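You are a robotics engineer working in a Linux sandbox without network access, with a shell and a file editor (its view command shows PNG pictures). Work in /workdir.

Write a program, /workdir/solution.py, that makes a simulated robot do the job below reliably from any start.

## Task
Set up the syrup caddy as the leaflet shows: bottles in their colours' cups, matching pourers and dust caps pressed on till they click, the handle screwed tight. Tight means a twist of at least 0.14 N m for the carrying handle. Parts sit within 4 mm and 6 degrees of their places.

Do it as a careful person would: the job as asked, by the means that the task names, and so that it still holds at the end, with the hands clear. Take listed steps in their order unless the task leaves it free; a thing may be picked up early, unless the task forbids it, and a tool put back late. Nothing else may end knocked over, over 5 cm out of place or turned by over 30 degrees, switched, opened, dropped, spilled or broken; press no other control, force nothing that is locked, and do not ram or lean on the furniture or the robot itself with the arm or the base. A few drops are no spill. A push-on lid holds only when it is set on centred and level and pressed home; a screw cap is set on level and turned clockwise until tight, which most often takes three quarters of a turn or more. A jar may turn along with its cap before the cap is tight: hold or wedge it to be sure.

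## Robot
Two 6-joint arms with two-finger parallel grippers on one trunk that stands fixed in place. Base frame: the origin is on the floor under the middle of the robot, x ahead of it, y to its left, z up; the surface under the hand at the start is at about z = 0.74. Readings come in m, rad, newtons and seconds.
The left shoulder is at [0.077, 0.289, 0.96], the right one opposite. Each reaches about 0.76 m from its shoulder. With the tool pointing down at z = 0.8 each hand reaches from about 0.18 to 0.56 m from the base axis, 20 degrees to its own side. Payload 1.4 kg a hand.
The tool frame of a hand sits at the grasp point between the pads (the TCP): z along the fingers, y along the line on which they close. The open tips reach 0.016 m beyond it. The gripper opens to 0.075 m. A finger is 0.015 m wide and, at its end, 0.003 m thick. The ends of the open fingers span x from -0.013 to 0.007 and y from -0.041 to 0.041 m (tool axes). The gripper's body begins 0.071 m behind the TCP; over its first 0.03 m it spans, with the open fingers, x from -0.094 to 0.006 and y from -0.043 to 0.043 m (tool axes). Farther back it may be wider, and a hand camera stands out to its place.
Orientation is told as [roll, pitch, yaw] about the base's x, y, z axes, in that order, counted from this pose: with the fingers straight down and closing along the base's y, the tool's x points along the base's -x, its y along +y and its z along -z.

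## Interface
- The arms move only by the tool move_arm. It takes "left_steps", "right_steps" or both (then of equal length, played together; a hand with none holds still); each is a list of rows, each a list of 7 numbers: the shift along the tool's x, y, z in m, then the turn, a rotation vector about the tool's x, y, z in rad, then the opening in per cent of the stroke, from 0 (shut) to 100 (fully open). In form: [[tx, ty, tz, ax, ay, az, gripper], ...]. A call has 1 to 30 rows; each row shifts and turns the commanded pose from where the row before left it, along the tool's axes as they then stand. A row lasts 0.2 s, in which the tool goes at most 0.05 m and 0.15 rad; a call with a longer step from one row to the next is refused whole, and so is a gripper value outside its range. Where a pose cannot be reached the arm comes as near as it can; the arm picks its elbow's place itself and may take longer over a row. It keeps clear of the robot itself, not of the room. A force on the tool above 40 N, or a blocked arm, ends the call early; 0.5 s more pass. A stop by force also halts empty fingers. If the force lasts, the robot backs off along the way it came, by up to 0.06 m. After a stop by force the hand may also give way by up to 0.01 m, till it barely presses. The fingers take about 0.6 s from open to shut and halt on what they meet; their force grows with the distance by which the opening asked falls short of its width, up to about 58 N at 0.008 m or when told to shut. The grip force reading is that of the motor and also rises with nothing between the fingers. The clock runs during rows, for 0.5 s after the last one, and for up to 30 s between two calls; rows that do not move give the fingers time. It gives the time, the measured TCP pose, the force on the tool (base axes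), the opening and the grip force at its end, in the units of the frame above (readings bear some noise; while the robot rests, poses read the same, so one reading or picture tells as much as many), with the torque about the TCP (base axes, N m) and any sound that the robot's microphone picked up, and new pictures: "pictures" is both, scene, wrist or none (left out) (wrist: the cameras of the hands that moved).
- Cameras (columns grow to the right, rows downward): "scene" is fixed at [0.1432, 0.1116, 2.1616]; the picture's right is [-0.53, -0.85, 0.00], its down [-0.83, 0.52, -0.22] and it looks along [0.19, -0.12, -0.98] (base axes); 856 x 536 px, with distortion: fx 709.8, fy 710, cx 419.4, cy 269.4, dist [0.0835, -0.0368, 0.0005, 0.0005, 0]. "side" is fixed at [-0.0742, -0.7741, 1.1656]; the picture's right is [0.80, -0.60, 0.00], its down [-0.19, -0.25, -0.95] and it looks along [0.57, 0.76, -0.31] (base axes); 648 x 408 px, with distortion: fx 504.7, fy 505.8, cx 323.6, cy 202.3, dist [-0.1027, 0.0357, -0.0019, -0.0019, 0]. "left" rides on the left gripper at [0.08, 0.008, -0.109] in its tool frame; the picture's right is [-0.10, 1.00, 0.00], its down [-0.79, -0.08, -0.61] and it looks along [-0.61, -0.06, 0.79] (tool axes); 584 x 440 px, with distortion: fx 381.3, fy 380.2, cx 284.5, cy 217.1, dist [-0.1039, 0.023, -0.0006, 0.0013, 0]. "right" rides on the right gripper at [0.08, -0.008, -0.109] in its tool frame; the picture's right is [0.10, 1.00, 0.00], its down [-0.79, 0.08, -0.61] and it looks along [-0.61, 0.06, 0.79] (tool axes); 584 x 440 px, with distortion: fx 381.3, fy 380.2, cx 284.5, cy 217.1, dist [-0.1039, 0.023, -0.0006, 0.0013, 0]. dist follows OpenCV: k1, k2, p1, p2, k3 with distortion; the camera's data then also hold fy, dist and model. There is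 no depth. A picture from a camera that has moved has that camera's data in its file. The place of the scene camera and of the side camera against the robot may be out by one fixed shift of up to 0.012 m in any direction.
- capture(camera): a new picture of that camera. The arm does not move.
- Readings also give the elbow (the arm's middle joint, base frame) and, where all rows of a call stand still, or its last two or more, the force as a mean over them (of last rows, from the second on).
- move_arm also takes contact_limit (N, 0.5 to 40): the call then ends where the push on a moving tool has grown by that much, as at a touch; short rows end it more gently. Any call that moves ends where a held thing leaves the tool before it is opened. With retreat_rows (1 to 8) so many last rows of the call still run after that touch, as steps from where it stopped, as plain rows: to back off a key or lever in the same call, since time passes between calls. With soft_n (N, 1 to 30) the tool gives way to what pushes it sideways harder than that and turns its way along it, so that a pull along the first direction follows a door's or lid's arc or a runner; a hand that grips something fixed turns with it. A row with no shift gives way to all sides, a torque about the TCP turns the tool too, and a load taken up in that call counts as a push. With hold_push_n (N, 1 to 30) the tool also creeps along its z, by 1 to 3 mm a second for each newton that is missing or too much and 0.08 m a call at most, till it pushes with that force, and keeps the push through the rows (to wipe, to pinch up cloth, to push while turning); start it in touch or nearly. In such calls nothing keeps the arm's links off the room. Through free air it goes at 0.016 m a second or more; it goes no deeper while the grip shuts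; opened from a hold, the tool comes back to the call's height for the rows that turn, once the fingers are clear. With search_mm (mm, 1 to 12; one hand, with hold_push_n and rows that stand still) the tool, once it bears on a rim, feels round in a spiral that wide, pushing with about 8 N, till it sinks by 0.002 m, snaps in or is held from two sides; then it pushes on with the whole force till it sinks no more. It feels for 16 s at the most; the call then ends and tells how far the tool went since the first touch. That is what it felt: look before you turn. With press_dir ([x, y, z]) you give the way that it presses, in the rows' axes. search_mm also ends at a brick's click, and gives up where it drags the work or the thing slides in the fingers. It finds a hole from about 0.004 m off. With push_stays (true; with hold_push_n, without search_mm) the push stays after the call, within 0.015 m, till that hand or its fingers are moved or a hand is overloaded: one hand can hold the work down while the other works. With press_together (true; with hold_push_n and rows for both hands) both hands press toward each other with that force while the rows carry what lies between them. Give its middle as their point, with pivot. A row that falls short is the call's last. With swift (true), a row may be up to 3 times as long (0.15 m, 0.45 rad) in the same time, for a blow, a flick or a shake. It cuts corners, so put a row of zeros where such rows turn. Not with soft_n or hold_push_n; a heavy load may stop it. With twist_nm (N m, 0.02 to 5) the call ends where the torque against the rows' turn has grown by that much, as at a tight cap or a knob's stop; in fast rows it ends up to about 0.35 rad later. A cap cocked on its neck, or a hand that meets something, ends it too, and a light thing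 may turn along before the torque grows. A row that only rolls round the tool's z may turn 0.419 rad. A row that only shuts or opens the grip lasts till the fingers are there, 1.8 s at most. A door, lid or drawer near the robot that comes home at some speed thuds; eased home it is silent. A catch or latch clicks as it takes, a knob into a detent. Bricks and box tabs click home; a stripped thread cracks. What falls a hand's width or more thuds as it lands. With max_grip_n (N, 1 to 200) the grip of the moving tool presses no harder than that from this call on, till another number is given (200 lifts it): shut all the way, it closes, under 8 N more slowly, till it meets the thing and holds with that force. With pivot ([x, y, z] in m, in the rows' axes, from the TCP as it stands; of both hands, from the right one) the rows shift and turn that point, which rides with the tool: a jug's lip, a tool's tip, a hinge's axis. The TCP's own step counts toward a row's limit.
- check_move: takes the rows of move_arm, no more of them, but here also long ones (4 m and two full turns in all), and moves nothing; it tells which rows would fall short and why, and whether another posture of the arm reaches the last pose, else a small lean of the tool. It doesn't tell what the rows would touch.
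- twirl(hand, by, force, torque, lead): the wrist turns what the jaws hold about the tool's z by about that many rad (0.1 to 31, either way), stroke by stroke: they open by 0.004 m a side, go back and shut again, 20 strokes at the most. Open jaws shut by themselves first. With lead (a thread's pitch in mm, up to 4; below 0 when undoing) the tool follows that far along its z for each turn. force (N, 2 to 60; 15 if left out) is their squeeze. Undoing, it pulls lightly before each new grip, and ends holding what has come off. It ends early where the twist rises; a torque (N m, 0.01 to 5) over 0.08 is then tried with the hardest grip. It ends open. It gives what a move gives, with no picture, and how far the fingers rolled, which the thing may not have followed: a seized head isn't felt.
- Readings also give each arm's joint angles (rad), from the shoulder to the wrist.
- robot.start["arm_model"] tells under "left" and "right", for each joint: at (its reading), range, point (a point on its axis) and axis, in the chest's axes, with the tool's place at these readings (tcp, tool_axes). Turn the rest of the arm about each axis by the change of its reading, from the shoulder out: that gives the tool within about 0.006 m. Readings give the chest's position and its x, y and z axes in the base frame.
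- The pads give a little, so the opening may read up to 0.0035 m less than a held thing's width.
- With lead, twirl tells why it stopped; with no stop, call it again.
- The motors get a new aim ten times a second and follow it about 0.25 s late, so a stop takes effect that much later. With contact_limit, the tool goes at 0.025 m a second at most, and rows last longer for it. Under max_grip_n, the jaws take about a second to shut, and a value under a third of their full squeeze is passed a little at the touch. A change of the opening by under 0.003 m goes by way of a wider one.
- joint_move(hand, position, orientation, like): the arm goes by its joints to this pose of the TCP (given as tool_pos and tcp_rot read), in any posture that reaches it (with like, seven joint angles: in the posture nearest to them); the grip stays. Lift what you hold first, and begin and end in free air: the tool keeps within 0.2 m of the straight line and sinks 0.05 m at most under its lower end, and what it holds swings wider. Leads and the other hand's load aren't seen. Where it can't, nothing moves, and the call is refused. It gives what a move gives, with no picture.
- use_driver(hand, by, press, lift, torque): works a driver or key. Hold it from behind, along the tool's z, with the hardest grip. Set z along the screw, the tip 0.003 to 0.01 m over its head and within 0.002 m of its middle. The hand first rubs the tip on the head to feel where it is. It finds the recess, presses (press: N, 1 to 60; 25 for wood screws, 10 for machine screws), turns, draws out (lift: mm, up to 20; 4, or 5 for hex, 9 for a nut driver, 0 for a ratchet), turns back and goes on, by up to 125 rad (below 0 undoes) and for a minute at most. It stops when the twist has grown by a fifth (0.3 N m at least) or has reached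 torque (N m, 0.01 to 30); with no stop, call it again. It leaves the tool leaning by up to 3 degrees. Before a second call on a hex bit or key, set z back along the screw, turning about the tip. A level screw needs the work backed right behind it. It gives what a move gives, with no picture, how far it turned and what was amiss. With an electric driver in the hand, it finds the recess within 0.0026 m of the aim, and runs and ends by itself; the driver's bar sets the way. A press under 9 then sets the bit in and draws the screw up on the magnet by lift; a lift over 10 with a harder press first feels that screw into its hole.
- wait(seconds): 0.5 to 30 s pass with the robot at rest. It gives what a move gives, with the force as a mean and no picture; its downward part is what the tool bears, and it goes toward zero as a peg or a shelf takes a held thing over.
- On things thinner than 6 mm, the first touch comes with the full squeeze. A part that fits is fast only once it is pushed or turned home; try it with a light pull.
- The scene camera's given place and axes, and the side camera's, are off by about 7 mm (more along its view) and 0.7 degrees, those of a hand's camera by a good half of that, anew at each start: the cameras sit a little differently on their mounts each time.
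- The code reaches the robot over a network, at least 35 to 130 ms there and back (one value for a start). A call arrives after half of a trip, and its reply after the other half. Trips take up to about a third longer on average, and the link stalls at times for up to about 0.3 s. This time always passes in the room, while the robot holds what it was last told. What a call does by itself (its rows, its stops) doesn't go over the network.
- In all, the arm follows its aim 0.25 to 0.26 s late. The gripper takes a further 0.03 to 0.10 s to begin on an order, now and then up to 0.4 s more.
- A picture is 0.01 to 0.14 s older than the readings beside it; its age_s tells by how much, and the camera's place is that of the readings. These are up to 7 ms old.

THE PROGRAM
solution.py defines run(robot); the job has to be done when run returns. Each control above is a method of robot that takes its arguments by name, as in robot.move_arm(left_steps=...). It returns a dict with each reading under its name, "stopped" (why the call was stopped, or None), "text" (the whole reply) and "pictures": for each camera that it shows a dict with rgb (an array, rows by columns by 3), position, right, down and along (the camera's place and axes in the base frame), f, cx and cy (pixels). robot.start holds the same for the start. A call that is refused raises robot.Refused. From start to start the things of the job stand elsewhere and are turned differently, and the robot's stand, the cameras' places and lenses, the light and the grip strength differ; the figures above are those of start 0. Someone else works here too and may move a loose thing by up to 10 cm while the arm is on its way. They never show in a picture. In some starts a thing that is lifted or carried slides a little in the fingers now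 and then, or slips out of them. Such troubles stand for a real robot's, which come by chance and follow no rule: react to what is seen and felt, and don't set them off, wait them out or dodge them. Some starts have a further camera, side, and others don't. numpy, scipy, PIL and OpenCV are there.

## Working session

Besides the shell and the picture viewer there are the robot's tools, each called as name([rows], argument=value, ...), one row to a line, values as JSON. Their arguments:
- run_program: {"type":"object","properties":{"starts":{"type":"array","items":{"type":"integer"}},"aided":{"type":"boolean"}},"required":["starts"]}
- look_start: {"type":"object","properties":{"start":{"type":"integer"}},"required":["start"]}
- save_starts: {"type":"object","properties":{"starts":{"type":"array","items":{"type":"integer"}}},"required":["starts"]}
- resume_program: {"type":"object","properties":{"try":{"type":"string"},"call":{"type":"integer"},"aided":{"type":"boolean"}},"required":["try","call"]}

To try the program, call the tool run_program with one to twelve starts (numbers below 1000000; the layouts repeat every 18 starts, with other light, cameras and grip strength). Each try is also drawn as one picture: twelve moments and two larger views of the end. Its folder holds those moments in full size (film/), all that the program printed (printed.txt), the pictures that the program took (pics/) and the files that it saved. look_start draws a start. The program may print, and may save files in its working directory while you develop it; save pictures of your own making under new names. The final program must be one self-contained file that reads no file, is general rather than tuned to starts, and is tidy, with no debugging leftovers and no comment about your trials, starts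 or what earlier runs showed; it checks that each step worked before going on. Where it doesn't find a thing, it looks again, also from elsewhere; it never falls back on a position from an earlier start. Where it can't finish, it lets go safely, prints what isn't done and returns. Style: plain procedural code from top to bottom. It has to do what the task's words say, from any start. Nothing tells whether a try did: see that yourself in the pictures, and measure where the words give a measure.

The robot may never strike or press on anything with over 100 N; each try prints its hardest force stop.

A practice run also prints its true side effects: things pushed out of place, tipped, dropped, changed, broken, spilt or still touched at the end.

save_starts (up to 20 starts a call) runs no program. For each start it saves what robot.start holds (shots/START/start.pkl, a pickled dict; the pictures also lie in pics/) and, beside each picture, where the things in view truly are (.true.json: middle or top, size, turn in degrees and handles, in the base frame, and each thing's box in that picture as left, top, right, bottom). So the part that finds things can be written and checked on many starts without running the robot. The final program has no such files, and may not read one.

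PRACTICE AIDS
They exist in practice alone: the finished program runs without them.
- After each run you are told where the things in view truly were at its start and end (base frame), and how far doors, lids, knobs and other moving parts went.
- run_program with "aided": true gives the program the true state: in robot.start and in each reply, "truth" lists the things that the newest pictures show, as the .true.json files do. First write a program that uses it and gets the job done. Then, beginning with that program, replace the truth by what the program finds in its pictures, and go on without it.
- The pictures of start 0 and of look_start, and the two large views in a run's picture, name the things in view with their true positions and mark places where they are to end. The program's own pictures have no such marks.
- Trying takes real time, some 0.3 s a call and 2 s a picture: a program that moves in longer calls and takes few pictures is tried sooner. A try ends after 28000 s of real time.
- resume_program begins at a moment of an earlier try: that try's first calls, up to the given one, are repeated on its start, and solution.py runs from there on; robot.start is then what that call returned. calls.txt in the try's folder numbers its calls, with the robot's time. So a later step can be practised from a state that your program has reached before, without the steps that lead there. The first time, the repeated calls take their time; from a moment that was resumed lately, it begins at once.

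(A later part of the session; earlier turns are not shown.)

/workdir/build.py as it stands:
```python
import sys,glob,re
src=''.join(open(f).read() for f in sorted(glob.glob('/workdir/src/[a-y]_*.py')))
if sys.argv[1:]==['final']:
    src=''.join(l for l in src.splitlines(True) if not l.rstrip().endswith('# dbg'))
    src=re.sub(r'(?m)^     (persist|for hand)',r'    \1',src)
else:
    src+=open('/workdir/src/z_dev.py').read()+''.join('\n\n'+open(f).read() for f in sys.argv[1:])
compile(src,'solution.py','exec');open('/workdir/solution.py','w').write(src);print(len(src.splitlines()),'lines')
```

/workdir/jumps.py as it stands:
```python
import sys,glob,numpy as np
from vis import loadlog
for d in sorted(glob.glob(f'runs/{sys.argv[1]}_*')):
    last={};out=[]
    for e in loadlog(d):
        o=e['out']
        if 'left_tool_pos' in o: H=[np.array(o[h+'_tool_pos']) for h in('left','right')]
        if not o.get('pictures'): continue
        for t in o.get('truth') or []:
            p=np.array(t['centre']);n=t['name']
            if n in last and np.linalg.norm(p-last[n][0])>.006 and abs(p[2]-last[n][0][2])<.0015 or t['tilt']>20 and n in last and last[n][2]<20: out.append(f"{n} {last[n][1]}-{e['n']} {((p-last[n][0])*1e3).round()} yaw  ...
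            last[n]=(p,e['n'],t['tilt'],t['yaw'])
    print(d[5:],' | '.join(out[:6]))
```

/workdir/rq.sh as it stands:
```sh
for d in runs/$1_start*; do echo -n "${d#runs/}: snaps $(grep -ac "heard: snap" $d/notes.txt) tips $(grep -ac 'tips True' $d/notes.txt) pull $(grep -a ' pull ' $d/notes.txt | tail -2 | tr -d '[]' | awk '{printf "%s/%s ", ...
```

run_program(starts=[4,7,10,2,5], aided=true)

```text
start 4: the program ran to its end; ended at 1290 s after 977 calls; force stops 0; side effects: none; picture: runs/020_start4/film.png
truly, at the start (base frame, m): syrup caddy base middle [0.591, 0.008, 0.762], turned -87.0 degrees; red syrup bottle middle [0.359, 0.161, 0.801], turned -80.0 degrees; green syrup bottle middle [0.643, 0.27, 0.801], turned -73.0 degrees; yellow syrup bottle middle [0.419, 0.333, 0.801], turned -98.0 degrees; blue syrup bottle middle [0.518, 0.214, 0.801], turned -68.0 degrees; purple syrup bottle middle [0.513, 0.306, 0.801], turned -87.0 degrees; red pourer middle [0.479, -0.283, 0.785], turned -67.0 degrees; red dust cap middle [0.473, -0.398, 0.782], turned -67.0 degrees; green pourer middle [0.519, -0.379, 0.785], turned -67.0 degrees; green dust cap middle [0.413, -0.254, 0.782], turned -67.0 degrees; yellow pourer middle [0.439, -0.187, 0.785], turned -67.0 degrees; yellow dust cap middle [0.453, -0.35, 0.782], turned -67.0 degrees; blue pourer middle [0.459, -0.235, 0.785], turned -67.0 degrees; blue dust cap middle [0.393, -0.206, 0.782], turned -67.0 degrees; purple pourer middle [0.499, -0.331, 0.785], turned -67.0 degrees; purple dust cap middle [0.433, -0.302, 0.782], turned -67.0 degrees
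truly, at the end (base frame, m): syrup caddy base middle [0.414, 0.005, 0.762], turned -80.0 degrees; red syrup bottle middle [0.349, -0.007, 0.823], turned -102.0 degrees; green syrup bottle middle [0.405, -0.064, 0.823], turned -64.0 degrees; yellow syrup bottle middle [0.476, -0.026, 0.823], turned -142.0 degrees; blue syrup bottle middle [0.462, 0.054, 0.823], turned -114.0 degrees; purple syrup bottle middle [0.383, 0.064, 0.823], turned -137.0 degrees; red pourer middle [0.479, -0.283, 0.785], turned -67.0 degrees; red dust cap middle [0.473, -0.398, 0.782], turned -67.0 degrees; green pourer middle [0.519, -0.379, 0.785], turned -67.0 degrees; green dust cap middle [0.413, -0.254, 0.782], turned -67.0 degrees; yellow pourer middle [0.476, -0.026, 0.899], turned -47.0 degrees; yellow dust cap middle [0.476, -0.026, 0.928], turned -14.0 degrees; blue pourer middle [0.462, 0.054, 0.899], turned -39.0 degrees; blue dust cap middle [0.462, 0.054, 0.928], turned -43.0 degrees; purple pourer middle [0.499, -0.331, 0.785], turned -67.0 degrees; purple dust cap middle [0.433, -0.302, 0.782], turned -67.0 degrees
Setback: the red cup is not where it was
Setback: the yellow bottle is not where it was
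Setback: the caddy is not where it was
Setback: the purple bottle is not where it was
Setback: the blue pourer is not where it was
Setback: the caddy is not where it was
Setback: the caddy is not where it was
Setback: the yellow cap is not where it was
Setback: the handle has been moved
Setback: the caddy is not where it was

start 7: the program ran to its end; ended at 1274 s after 945 calls; force stops 0; side effects: none; picture: runs/020_start7/film.png
truly, at the start (base frame, m): syrup caddy base middle [0.535, 0.056, 0.762], turned -76.0 degrees; red syrup bottle middle [0.488, 0.299, 0.801], turned -95.0 degrees; green syrup bottle middle [0.643, 0.267, 0.801], turned -82.0 degrees; yellow syrup bottle middle [0.415, 0.434, 0.801], turned -60.0 degrees; blue syrup bottle middle [0.569, 0.296, 0.801], turned -119.0 degrees; purple syrup bottle middle [0.693, 0.372, 0.801], turned -76.0 degrees; red pourer middle [0.532, -0.255, 0.785], turned -85.0 degrees; red dust cap middle [0.492, -0.363, 0.782], turned -85.0 degrees; green pourer middle [0.542, -0.358, 0.785], turned -85.0 degrees; green dust cap middle [0.477, -0.208, 0.782], turned -85.0 degrees; yellow pourer middle [0.522, -0.151, 0.785], turned -85.0 degrees; yellow dust cap middle [0.487, -0.311, 0.782], turned -85.0 degrees; blue pourer middle [0.527, -0.203, 0.785], turned -85.0 degrees; blue dust cap middle [0.473, -0.156, 0.782], turned -85.0 degrees; purple pourer middle [0.537, -0.307, 0.785], turned -85.0 degrees; purple dust cap middle [0.482, -0.259, 0.782], turned -85.0 degrees
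truly, at the end (base frame, m): syrup caddy base middle [0.422, 0.012, 0.762], turned -74.0 degrees; red syrup bottle middle [0.357, -0.007, 0.823], turned -141.0 degrees; green syrup bottle middle [0.421, -0.057, 0.823], turned -65.0 degrees; yellow syrup bottle middle [0.486, -0.013, 0.823], turned -116.0 degrees; blue syrup bottle middle [0.465, 0.066, 0.823], turned -144.0 degrees; purple syrup bottle middle [0.385, 0.067, 0.823], turned -124.0 degrees; red pourer middle [0.532, -0.255, 0.785], turned -85.0 degrees; red dust cap middle [0.492, -0.363, 0.782], turned -85.0 degrees; green pourer middle [0.542, -0.358, 0.785], turned -85.0 degrees; green dust cap middle [0.477, -0.208, 0.782], turned -85.0 degrees; yellow pourer middle [0.486, -0.013, 0.899], turned -69.0 degrees; yellow dust cap middle [0.486, -0.013, 0.928], turned -49.0 degrees; blue pourer middle [0.465, 0.066, 0.899], turned -56.0 degrees; blue dust cap middle [0.465, 0.066, 0.928], turned -55.0 degrees; purple pourer middle [0.537, -0.307, 0.785], turned -85.0 degrees; purple dust cap middle [0.482, -0.259, 0.782], turned -85.0 degrees
Setback: the yellow bottle has been moved
Setback: the caddy is not where it was
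Setback: the purple bottle has been moved
Setback: the blue pourer is not where it was
Setback: there is no room to set the yellow pourer down
Setback: the caddy is not where it was
Setback: the yellow cap has been moved
Setback: the handle has been moved
Setback: the caddy is not where it was

start 10: the program ran to its end; ended at 635 s after 509 calls; force stops 0; side effects: dust cap purple on the floor; picture: runs/020_start10/film.png
truly, at the start (base frame, m): syrup caddy base middle [0.607, 0.034, 0.762], turned -123.0 degrees; red syrup bottle middle [0.355, 0.239, 0.801], turned -85.0 degrees; green syrup bottle middle [0.685, 0.231, 0.801], turned -82.0 degrees; yellow syrup bottle middle [0.528, 0.293, 0.801], turned -81.0 degrees; blue syrup bottle middle [0.396, 0.161, 0.801], turned -64.0 degrees; purple syrup bottle middle [0.627, 0.42, 0.801], turned -98.0 degrees; red pourer middle [0.521, -0.278, 0.785], turned -99.0 degrees; red dust cap middle [0.456, -0.373, 0.782], turned -99.0 degrees; green pourer middle [0.505, -0.381, 0.785], turned -99.0 degrees; green dust cap middle [0.48, -0.219, 0.782], turned -99.0 degrees; yellow pourer middle [0.537, -0.175, 0.785], turned -99.0 degrees; yellow dust cap middle [0.464, -0.322, 0.782], turned -99.0 degrees; blue pourer middle [0.529, -0.227, 0.785], turned -99.0 degrees; blue dust cap middle [0.488, -0.168, 0.782], turned -99.0 degrees; purple pourer middle [0.513, -0.329, 0.785], turned -99.0 degrees; purple dust cap middle [0.472, -0.27, 0.782], turned -99.0 degrees
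truly, at the end (base frame, m): syrup caddy base middle [0.423, 0.0, 0.762], turned -133.0 degrees; red syrup bottle middle [0.375, 0.046, 0.823], turned -112.0 degrees; green syrup bottle middle [0.365, -0.034, 0.823], turned -124.0 degrees; yellow syrup bottle middle [0.438, -0.067, 0.823], turned -173.0 degrees; blue syrup bottle middle [0.492, -0.009, 0.823], turned -78.0 degrees; purple syrup bottle middle [0.453, 0.062, 0.823], turned -142.0 degrees; red pourer middle [0.521, -0.278, 0.785], turned -99.0 degrees; red dust cap middle [0.456, -0.373, 0.782], turned -99.0 degrees; green pourer middle [0.505, -0.381, 0.785], turned -99.0 degrees; green dust cap middle [0.48, -0.219, 0.782], turned -99.0 degrees; yellow pourer middle [0.537, -0.175, 0.785], turned -99.0 degrees; yellow dust cap middle [0.464, -0.322, 0.782], turned -99.0 degrees; blue pourer middle [0.492, -0.009, 0.899], turned -65.0 degrees; blue dust cap middle [0.488, -0.168, 0.782], turned -99.0 degrees; purple pourer middle [0.453, 0.062, 0.899], turned -53.0 degrees; purple dust cap middle [-0.467, -0.577, 0.008], turned 168.0 degrees
Setback: the blue bottle has been moved
Setback: the purple bottle is not where it was
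Setback: the caddy is not where it was
Setback: the purple pourer is not where it was
Setback: there is no room to set the blue pourer down
Setback: the caddy is not where it was
Setback: the left arm stopped: stopped in row 1 (right hand): the held thing left the tool; the commanded pose is now the measured one
Setback: can't find the purple cap
Setback: can't find the purple cap
Setback: can't find the purple cap
 File "solution.py", line 1761, in persist
    raise Trouble("too many setbacks")
<run_path>.Trouble: too many setbacks

start 2: the program ran to its end; ended at 1249 s after 958 calls; force stops 0; side effects: none; picture: runs/020_start2/film.png
truly, at the start (base frame, m): syrup caddy base middle [0.579, 0.066, 0.762], turned -79.0 degrees; red syrup bottle middle [0.481, 0.334, 0.801], turned -70.0 degrees; green syrup bottle middle [0.686, 0.261, 0.801], turned -112.0 degrees; yellow syrup bottle middle [0.407, 0.307, 0.801], turned -109.0 degrees; blue syrup bottle middle [0.595, 0.28, 0.801], turned -116.0 degrees; purple syrup bottle middle [0.649, 0.374, 0.801], turned -118.0 degrees; red pourer middle [0.506, -0.248, 0.785], turned -108.0 degrees; red dust cap middle [0.426, -0.331, 0.782], turned -108.0 degrees; green pourer middle [0.473, -0.347, 0.785], turned -108.0 degrees; green dust cap middle [0.474, -0.183, 0.782], turned -108.0 degrees; yellow pourer middle [0.538, -0.149, 0.785], turned -108.0 degrees; yellow dust cap middle [0.442, -0.282, 0.782], turned -108.0 degrees; blue pourer middle [0.522, -0.199, 0.785], turned -108.0 degrees; blue dust cap middle [0.491, -0.134, 0.782], turned -108.0 degrees; purple pourer middle [0.489, -0.297, 0.785], turned -108.0 degrees; purple dust cap middle [0.458, -0.232, 0.782], turned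 -108.0 degrees
truly, at the end (base frame, m): syrup caddy base middle [0.409, 0.008, 0.762], turned -77.0 degrees; red syrup bottle middle [0.344, -0.007, 0.823], turned -119.0 degrees; green syrup bottle middle [0.405, -0.06, 0.823], turned -147.0 degrees; yellow syrup bottle middle [0.473, -0.019, 0.823], turned -147.0 degrees; blue syrup bottle middle [0.454, 0.06, 0.823], turned -144.0 degrees; purple syrup bottle middle [0.375, 0.064, 0.823], turned 178.0 degrees; red pourer middle [0.506, -0.248, 0.785], turned -108.0 degrees; red dust cap middle [0.426, -0.331, 0.782], turned -108.0 degrees; green pourer middle [0.473, -0.347, 0.785], turned -108.0 degrees; green dust cap middle [0.474, -0.183, 0.782], turned -108.0 degrees; yellow pourer middle [0.473, -0.019, 0.899], turned -94.0 degrees; yellow dust cap middle [0.473, -0.019, 0.928], turned -65.0 degrees; blue pourer middle [0.454, 0.06, 0.899], turned -56.0 degrees; blue dust cap middle [0.454, 0.06, 0.928], turned -97.0 degrees; purple pourer middle [0.489, -0.297, 0.785], turned -108.0 degrees; purple dust cap middle [0.458, -0.232, 0.782], turned -108.0 degrees
Setback: there is no room to grip the green bottle
Setback: the red bottle is not where it was
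Setback: the caddy is not where it was
Setback: the blue pourer is not where it was
Setback: the caddy is not where it was
Setback: the caddy is not where it was
Setback: the yellow cap is not where it was
Setback: the handle is not where it was
Setback: the caddy is not where it was

start 5: the program ran to its end; ended at 1228 s after 955 calls; force stops 0; side effects: none; picture: runs/020_start5/film.png
truly, at the start (base frame, m): syrup caddy base middle [0.542, 0.047, 0.762], turned -96.0 degrees; red syrup bottle middle [0.393, 0.229, 0.801], turned -104.0 degrees; green syrup bottle middle [0.648, 0.262, 0.801], turned -74.0 degrees; yellow syrup bottle middle [0.498, 0.463, 0.801], turned -76.0 degrees; blue syrup bottle middle [0.566, 0.218, 0.801], turned -73.0 degrees; purple syrup bottle middle [0.561, 0.347, 0.801], turned -118.0 degrees; red pourer middle [0.521, -0.279, 0.785], turned -99.0 degrees; red dust cap middle [0.455, -0.373, 0.782], turned -99.0 degrees; green pourer middle [0.504, -0.381, 0.785], turned -99.0 degrees; green dust cap middle [0.48, -0.219, 0.782], turned -99.0 degrees; yellow pourer middle [0.538, -0.176, 0.785], turned -99.0 degrees; yellow dust cap middle [0.463, -0.322, 0.782], turned -99.0 degrees; blue pourer middle [0.529, -0.227, 0.785], turned -99.0 degrees; blue dust cap middle [0.488, -0.168, 0.782], turned -99.0 degrees; purple pourer middle [0.512, -0.33, 0.785], turned -99.0 degrees; purple dust cap middle [0.471, -0.27, 0.782], turned -99.0 degrees
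truly, at the end (base frame, m): syrup caddy base middle [0.408, 0.001, 0.762], turned -97.0 degrees; red syrup bottle middle [0.341, 0.011, 0.823], turned 176.0 degrees; green syrup bottle middle [0.38, -0.061, 0.823], turned -119.0 degrees; yellow syrup bottle middle [0.457, -0.044, 0.823], turned -136.0 degrees; blue syrup bottle middle [0.467, 0.033, 0.823], turned -103.0 degrees; purple syrup bottle middle [0.397, 0.069, 0.823], turned -161.0 degrees; red pourer middle [0.521, -0.279, 0.785], turned -99.0 degrees; red dust cap middle [0.455, -0.373, 0.782], turned -99.0 degrees; green pourer middle [0.504, -0.381, 0.785], turned -99.0 degrees; green dust cap middle [0.48, -0.219, 0.782], turned -99.0 degrees; yellow pourer middle [0.538, -0.176, 0.785], turned -99.0 degrees; yellow dust cap middle [0.463, -0.322, 0.782], turned -99.0 degrees; blue pourer middle [0.467, 0.033, 0.899], turned -61.0 degrees; blue dust cap middle [0.467, 0.033, 0.928], turned -60.0 degrees; purple pourer middle [0.397, 0.069, 0.899], turned 7.0 degrees; purple dust cap middle [0.397, 0.069, 0.928], turned -45.0 degrees
Setback: the yellow bottle has been moved
Setback: the green bottle is not where it was
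Setback: the caddy is not where it was
Setback: the blue pourer is not where it was
Setback: the caddy is not where it was
Setback: the caddy is not where it was
Setback: the purple cap is not where it was
Setback: the handle has been moved
Setback: the caddy is not where it was
```

```bash
cd /workdir && for k in 25 10; do echo "leeway $k:"; grep -ah " jump " runs/020_*/notes.txt | awk -v k=$k '$(NF-1)==k{print $NF, $(NF-2)}' | sort -n | tail -22 | tr '\n' ';'; echo; done; bash rq.sh 020 | cut -c1-260; grep -a -A3 " turn " runs/020_start4/notes.txt | tail -5 | cut -c1-200; python3 jumps.py 020 | cut -c1-400; grep -a "TROUBLE\|gripped" runs/020_start10/notes.txt | tail -7 | cut -c1-100; grep -a "^4[0-9][0-9] " runs/020_start10/calls.txt | sed -n 30,62p | tr '\n' ';'
```

```text
leeway 25:
5.2 pourer;5.9 bottle;6.0 bottle;6.1 bottle;6.3 bottle;6.5 bottle;6.7 bottle;6.7 bottle;7.0 bottle;8.0 cup;8.6 bottle;8.6 bottle;10.5 bottle;16.9 bottle;25.8 handle;32.2 cap;33.1 bottle;33.3 bottle;34.1 handle;39.2 handle;49.3 bottle;56.4 bottle;
leeway 10:
1.0 bottle;1.0 cap;1.0 cap;1.0 pourer;1.1 bottle;1.1 bottle;1.1 cup;1.1 pourer;1.2 bottle;1.2 pourer;1.3 cup;1.4 pourer;1.5 bottle;1.5 bottle;1.6 cap;1.6 cap;1.7 bottle;1.8 bottle;1.8 bottle;1.9 bottle;2.4 bottle;2.5 bottle;
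020_start10: snaps 2 tips 2 pull  rematch: 54 148 298  slides:  stud  tight  lack 0.03 room 15 hands 27 444    !! None ['heard: thud']
445    !! None ['heard: thud, thud']
020_start2: snaps 4 tips 2 pull 2.5/-5. 2.7/-8.9  rematch: 192 291 482 547  slides:  stud 5.2  tight 1440:0.72 1448:0.88  lack 0.3 room 14 hands 39 
020_start4: snaps 4 tips 2 pull 2.0/-6.2 2.3/-8.8  rematch: 18 39 67 266 322 510 577  slides:  stud 6.6  tight 1440:0.46 1448:0.62  lack 0.45 room 11 hands 39 
020_start5: snaps 4 tips 2 pull 1.9/-3.4 2.0/-11.2  rematch: 54 150 294 489 553  slides:  stud 6.3  tight 1440:0.57 1448:0.64  lack 0.31 room 8 hands 39 
020_start7: snaps 4 tips 2 pull 2.1/-0.4 2.2/-8.1  rematch: 54 253 304 490 555  slides:  stud 4.7  tight 1456:0.45 1464:0.63  lack 0.19 room 14 hands 38 
--
972 turn 1448 [-1.   0.7  2.6] tilt 0.5 [ 2.1 -1.2  6.8] [-0.09  0.28  0.62] lag -59 0.0326
976 CHECKPOINT clear_away ()
976 way right 0 [[0.25, -0.42, 1.03]]
977 END real 1093 s cpu 99 s
020_start10 syrup caddy base 42-51 [-184.  -34.    0.] yaw -10.0 tilt 0 | purple dust cap 442-446 [-898. -603. -986.] yaw 43.0 tilt 89 | purple dust cap 446-448 [-8.  2.  0.] yaw 181.0 tilt 90
020_start2 syrup caddy base 42-51 [-170.  -58.    0.] yaw 2.0 tilt 0
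020_start4 syrup caddy base 36-39 [20. 75.  0.] yaw 0.0 tilt 0 | syrup caddy base 54-64 [-197.  -78.    0.] yaw 7.0 tilt 0
020_start5 syrup caddy base 42-51 [-134.  -46.    0.] yaw -1.0 tilt 0
020_start7 syrup caddy base 42-51 [-113.  -44.    0.] yaw 2.0 tilt 0
372 TROUBLE there is no room to set the blue pourer down
428 gripped purple cap 0.0144 [-0.2 -0.7  0.6  5.7  1.1 -0.1]
437 TROUBLE the caddy is not where it was
447 TROUBLE the left arm stopped: stopped in row 1 (right hand): the held thing left the tool; the c
468 TROUBLE can't find the purple cap
488 TROUBLE can't find the purple cap
508 TROUBLE can't find the purple cap
429 544.0 s move_arm;430 545.6 s move_arm;431 546.7 s wait;432 546.7 s capture;433 552.6 s move_arm;434 553.7 s wait;435 553.7 s capture;436 555.2 s wait;437 555.2 s capture;438 555.5 s capture;439 557.1 s wait;440 559.3 s move_arm;441 560.4 s wait;442 560.4 s capture;443 563.2 s move_arm;444 567.9 s move_arm;445 568.9 s wait;446 569.0 s capture;447 570.3 s move_arm;448 570.4 s capture;449 571.9 s wait;450 573.1 s move_arm;451 575.3 s move_arm;452 576.2 s move_arm;453 577.3 s wait;454 577.4 s capture;455 579.1 s wait;456 579.1 s capture;457 581.2 s move_arm;458 582.3 s wait;459 582.3 s capture;460 584.2 s move_arm;461 585.3 s wait;
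```

```bash
cd /workdir && python3 build.py final && awk 'length>120{print FILENAME":"FNR": "length": "$0}' solution.py | cut -d: -f2- ; python3 -m pyflakes solution.py 2>&1 | head; python3 -m pycodestyle --max-line-length=120 solution.py 2>&1 | head -3; grep -n "note(\|vs_truth\|checkpoint\|open(" solution.py
```

```text
1766 lines
497: 123:             for radius, height, angles, along, away, paint in profile_edges(profile, eye, 4 * distance / view["focal"][0]):
637: 123:     shown = in_sight(view, axis + (radius + MM) * aside, "handle") & in_sight(view, axis - (radius + MM) * aside, "handle")
641: 121:     strip = sample(view["rgb"] - (0 if empty is None else empty["rgb"] * np.median(view["rgb"] / (empty["rgb"] + 1e-3))),
729: 122:     scores = np.array([sample(paint_map(view, colour), project(view, np.array(patches))).mean(1) for colour in COLOURS]).T
767: 127:     pose, score = find_pattern([(plan_view(view, COLOURS, 40 * MM), 1, slots)] + rack_layers(view), np.arange(0, 360, 2) * DEG)
768: 131:     rows = {kind: tell_colours(view, [carry(raised(pose, height - RACK_HEIGHTS[kind]), circle(radius, 12, rack_slot(kind, column)))
803: 121:                                last_yaw + np.arange(-60, 61, 2) * DEG, np.linalg.norm(GRID - last[:3, 3], axis=2) < 0.25)
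919: 125:             + [("hand", inverse(pose_of(other) @ frame([-44 * MM, 0, 0]))), ("camera", inverse(pose_of(other + " camera")))])
1138: 125:         poses = [lookout(hand, place, yaw, 15 * DEG, 0.75 * height - 0.03, height) for height in np.arange(0.06, 0.25, 0.02)]
1390: 132:     move(robot, hand, [drawn_in(hand, raised(pose_of(hand) @ frame(-back * MM * UP), up * MM)) for back, up in ((0, 15), (40, 30))])
1438: 134:         settle(robot, hand, holding_pose(hand, name, raised(seat_of(name), depth + 3 * MM), yaw), NODE[name]["pose"][:3, 3], 0.7 * MM)
1456: 136:     add_node(name, base_of(name), frame(play + SEATS[NODE[name]["kind"]][1] * MM * UP), spread_of(0.6 if play.any() else 0.2, 0.3, 0.2))
1483: 130:     spots = [point - drop] + [np.array([x, y * HANDS[hand], (point - drop)[2]]) for y in (0.18, 0.26, 0.34) for x in (0.33, 0.37)]
1541: 123:     places = [shoulder + reach * heading(angle * DEG) for reach in (0.33, 0.37, 0.41, 0.45) for angle in range(-24, 25, 4)]
1568: 123:         move(robot, "right", [raised(pose_of("right"), 30 * MM), raised(pose_of("right") @ frame(-30 * MM * UP), 60 * MM)])
1609: 121:         shift(robot, hand, gap(pose_of(hand), holding_pose(hand, name, raised(seat_of(name), depth + 8 * MM), yaws[-1])))
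1611: 139:         settle(robot, hand, holding_pose(hand, name, raised(seat_of(name), depth + 3 * MM), yaws[-1]), NODE[name]["pose"][:3, 3], 0.7 * MM)
1626: 125:     goals = [holding_pose(hand, name, raised(seat_of(name), off_seat(name)[2, 3] - PITCH * angle / (2 * np.pi)), yaw - angle)
1668: 123:                      if reachable(hand, raised(grip_pose(name, pose_of(name), bearing + SWING, lean), 30 * MM))), 45 * DEG)
1742: 127:     farthest_first = sorted(COLOURS, key=lambda colour: -np.linalg.norm(place_of(colour + " cup") - ARM["right"]["points"][0]))
python3.13: No module named pyflakes
python3.13: No module named pycodestyle
```

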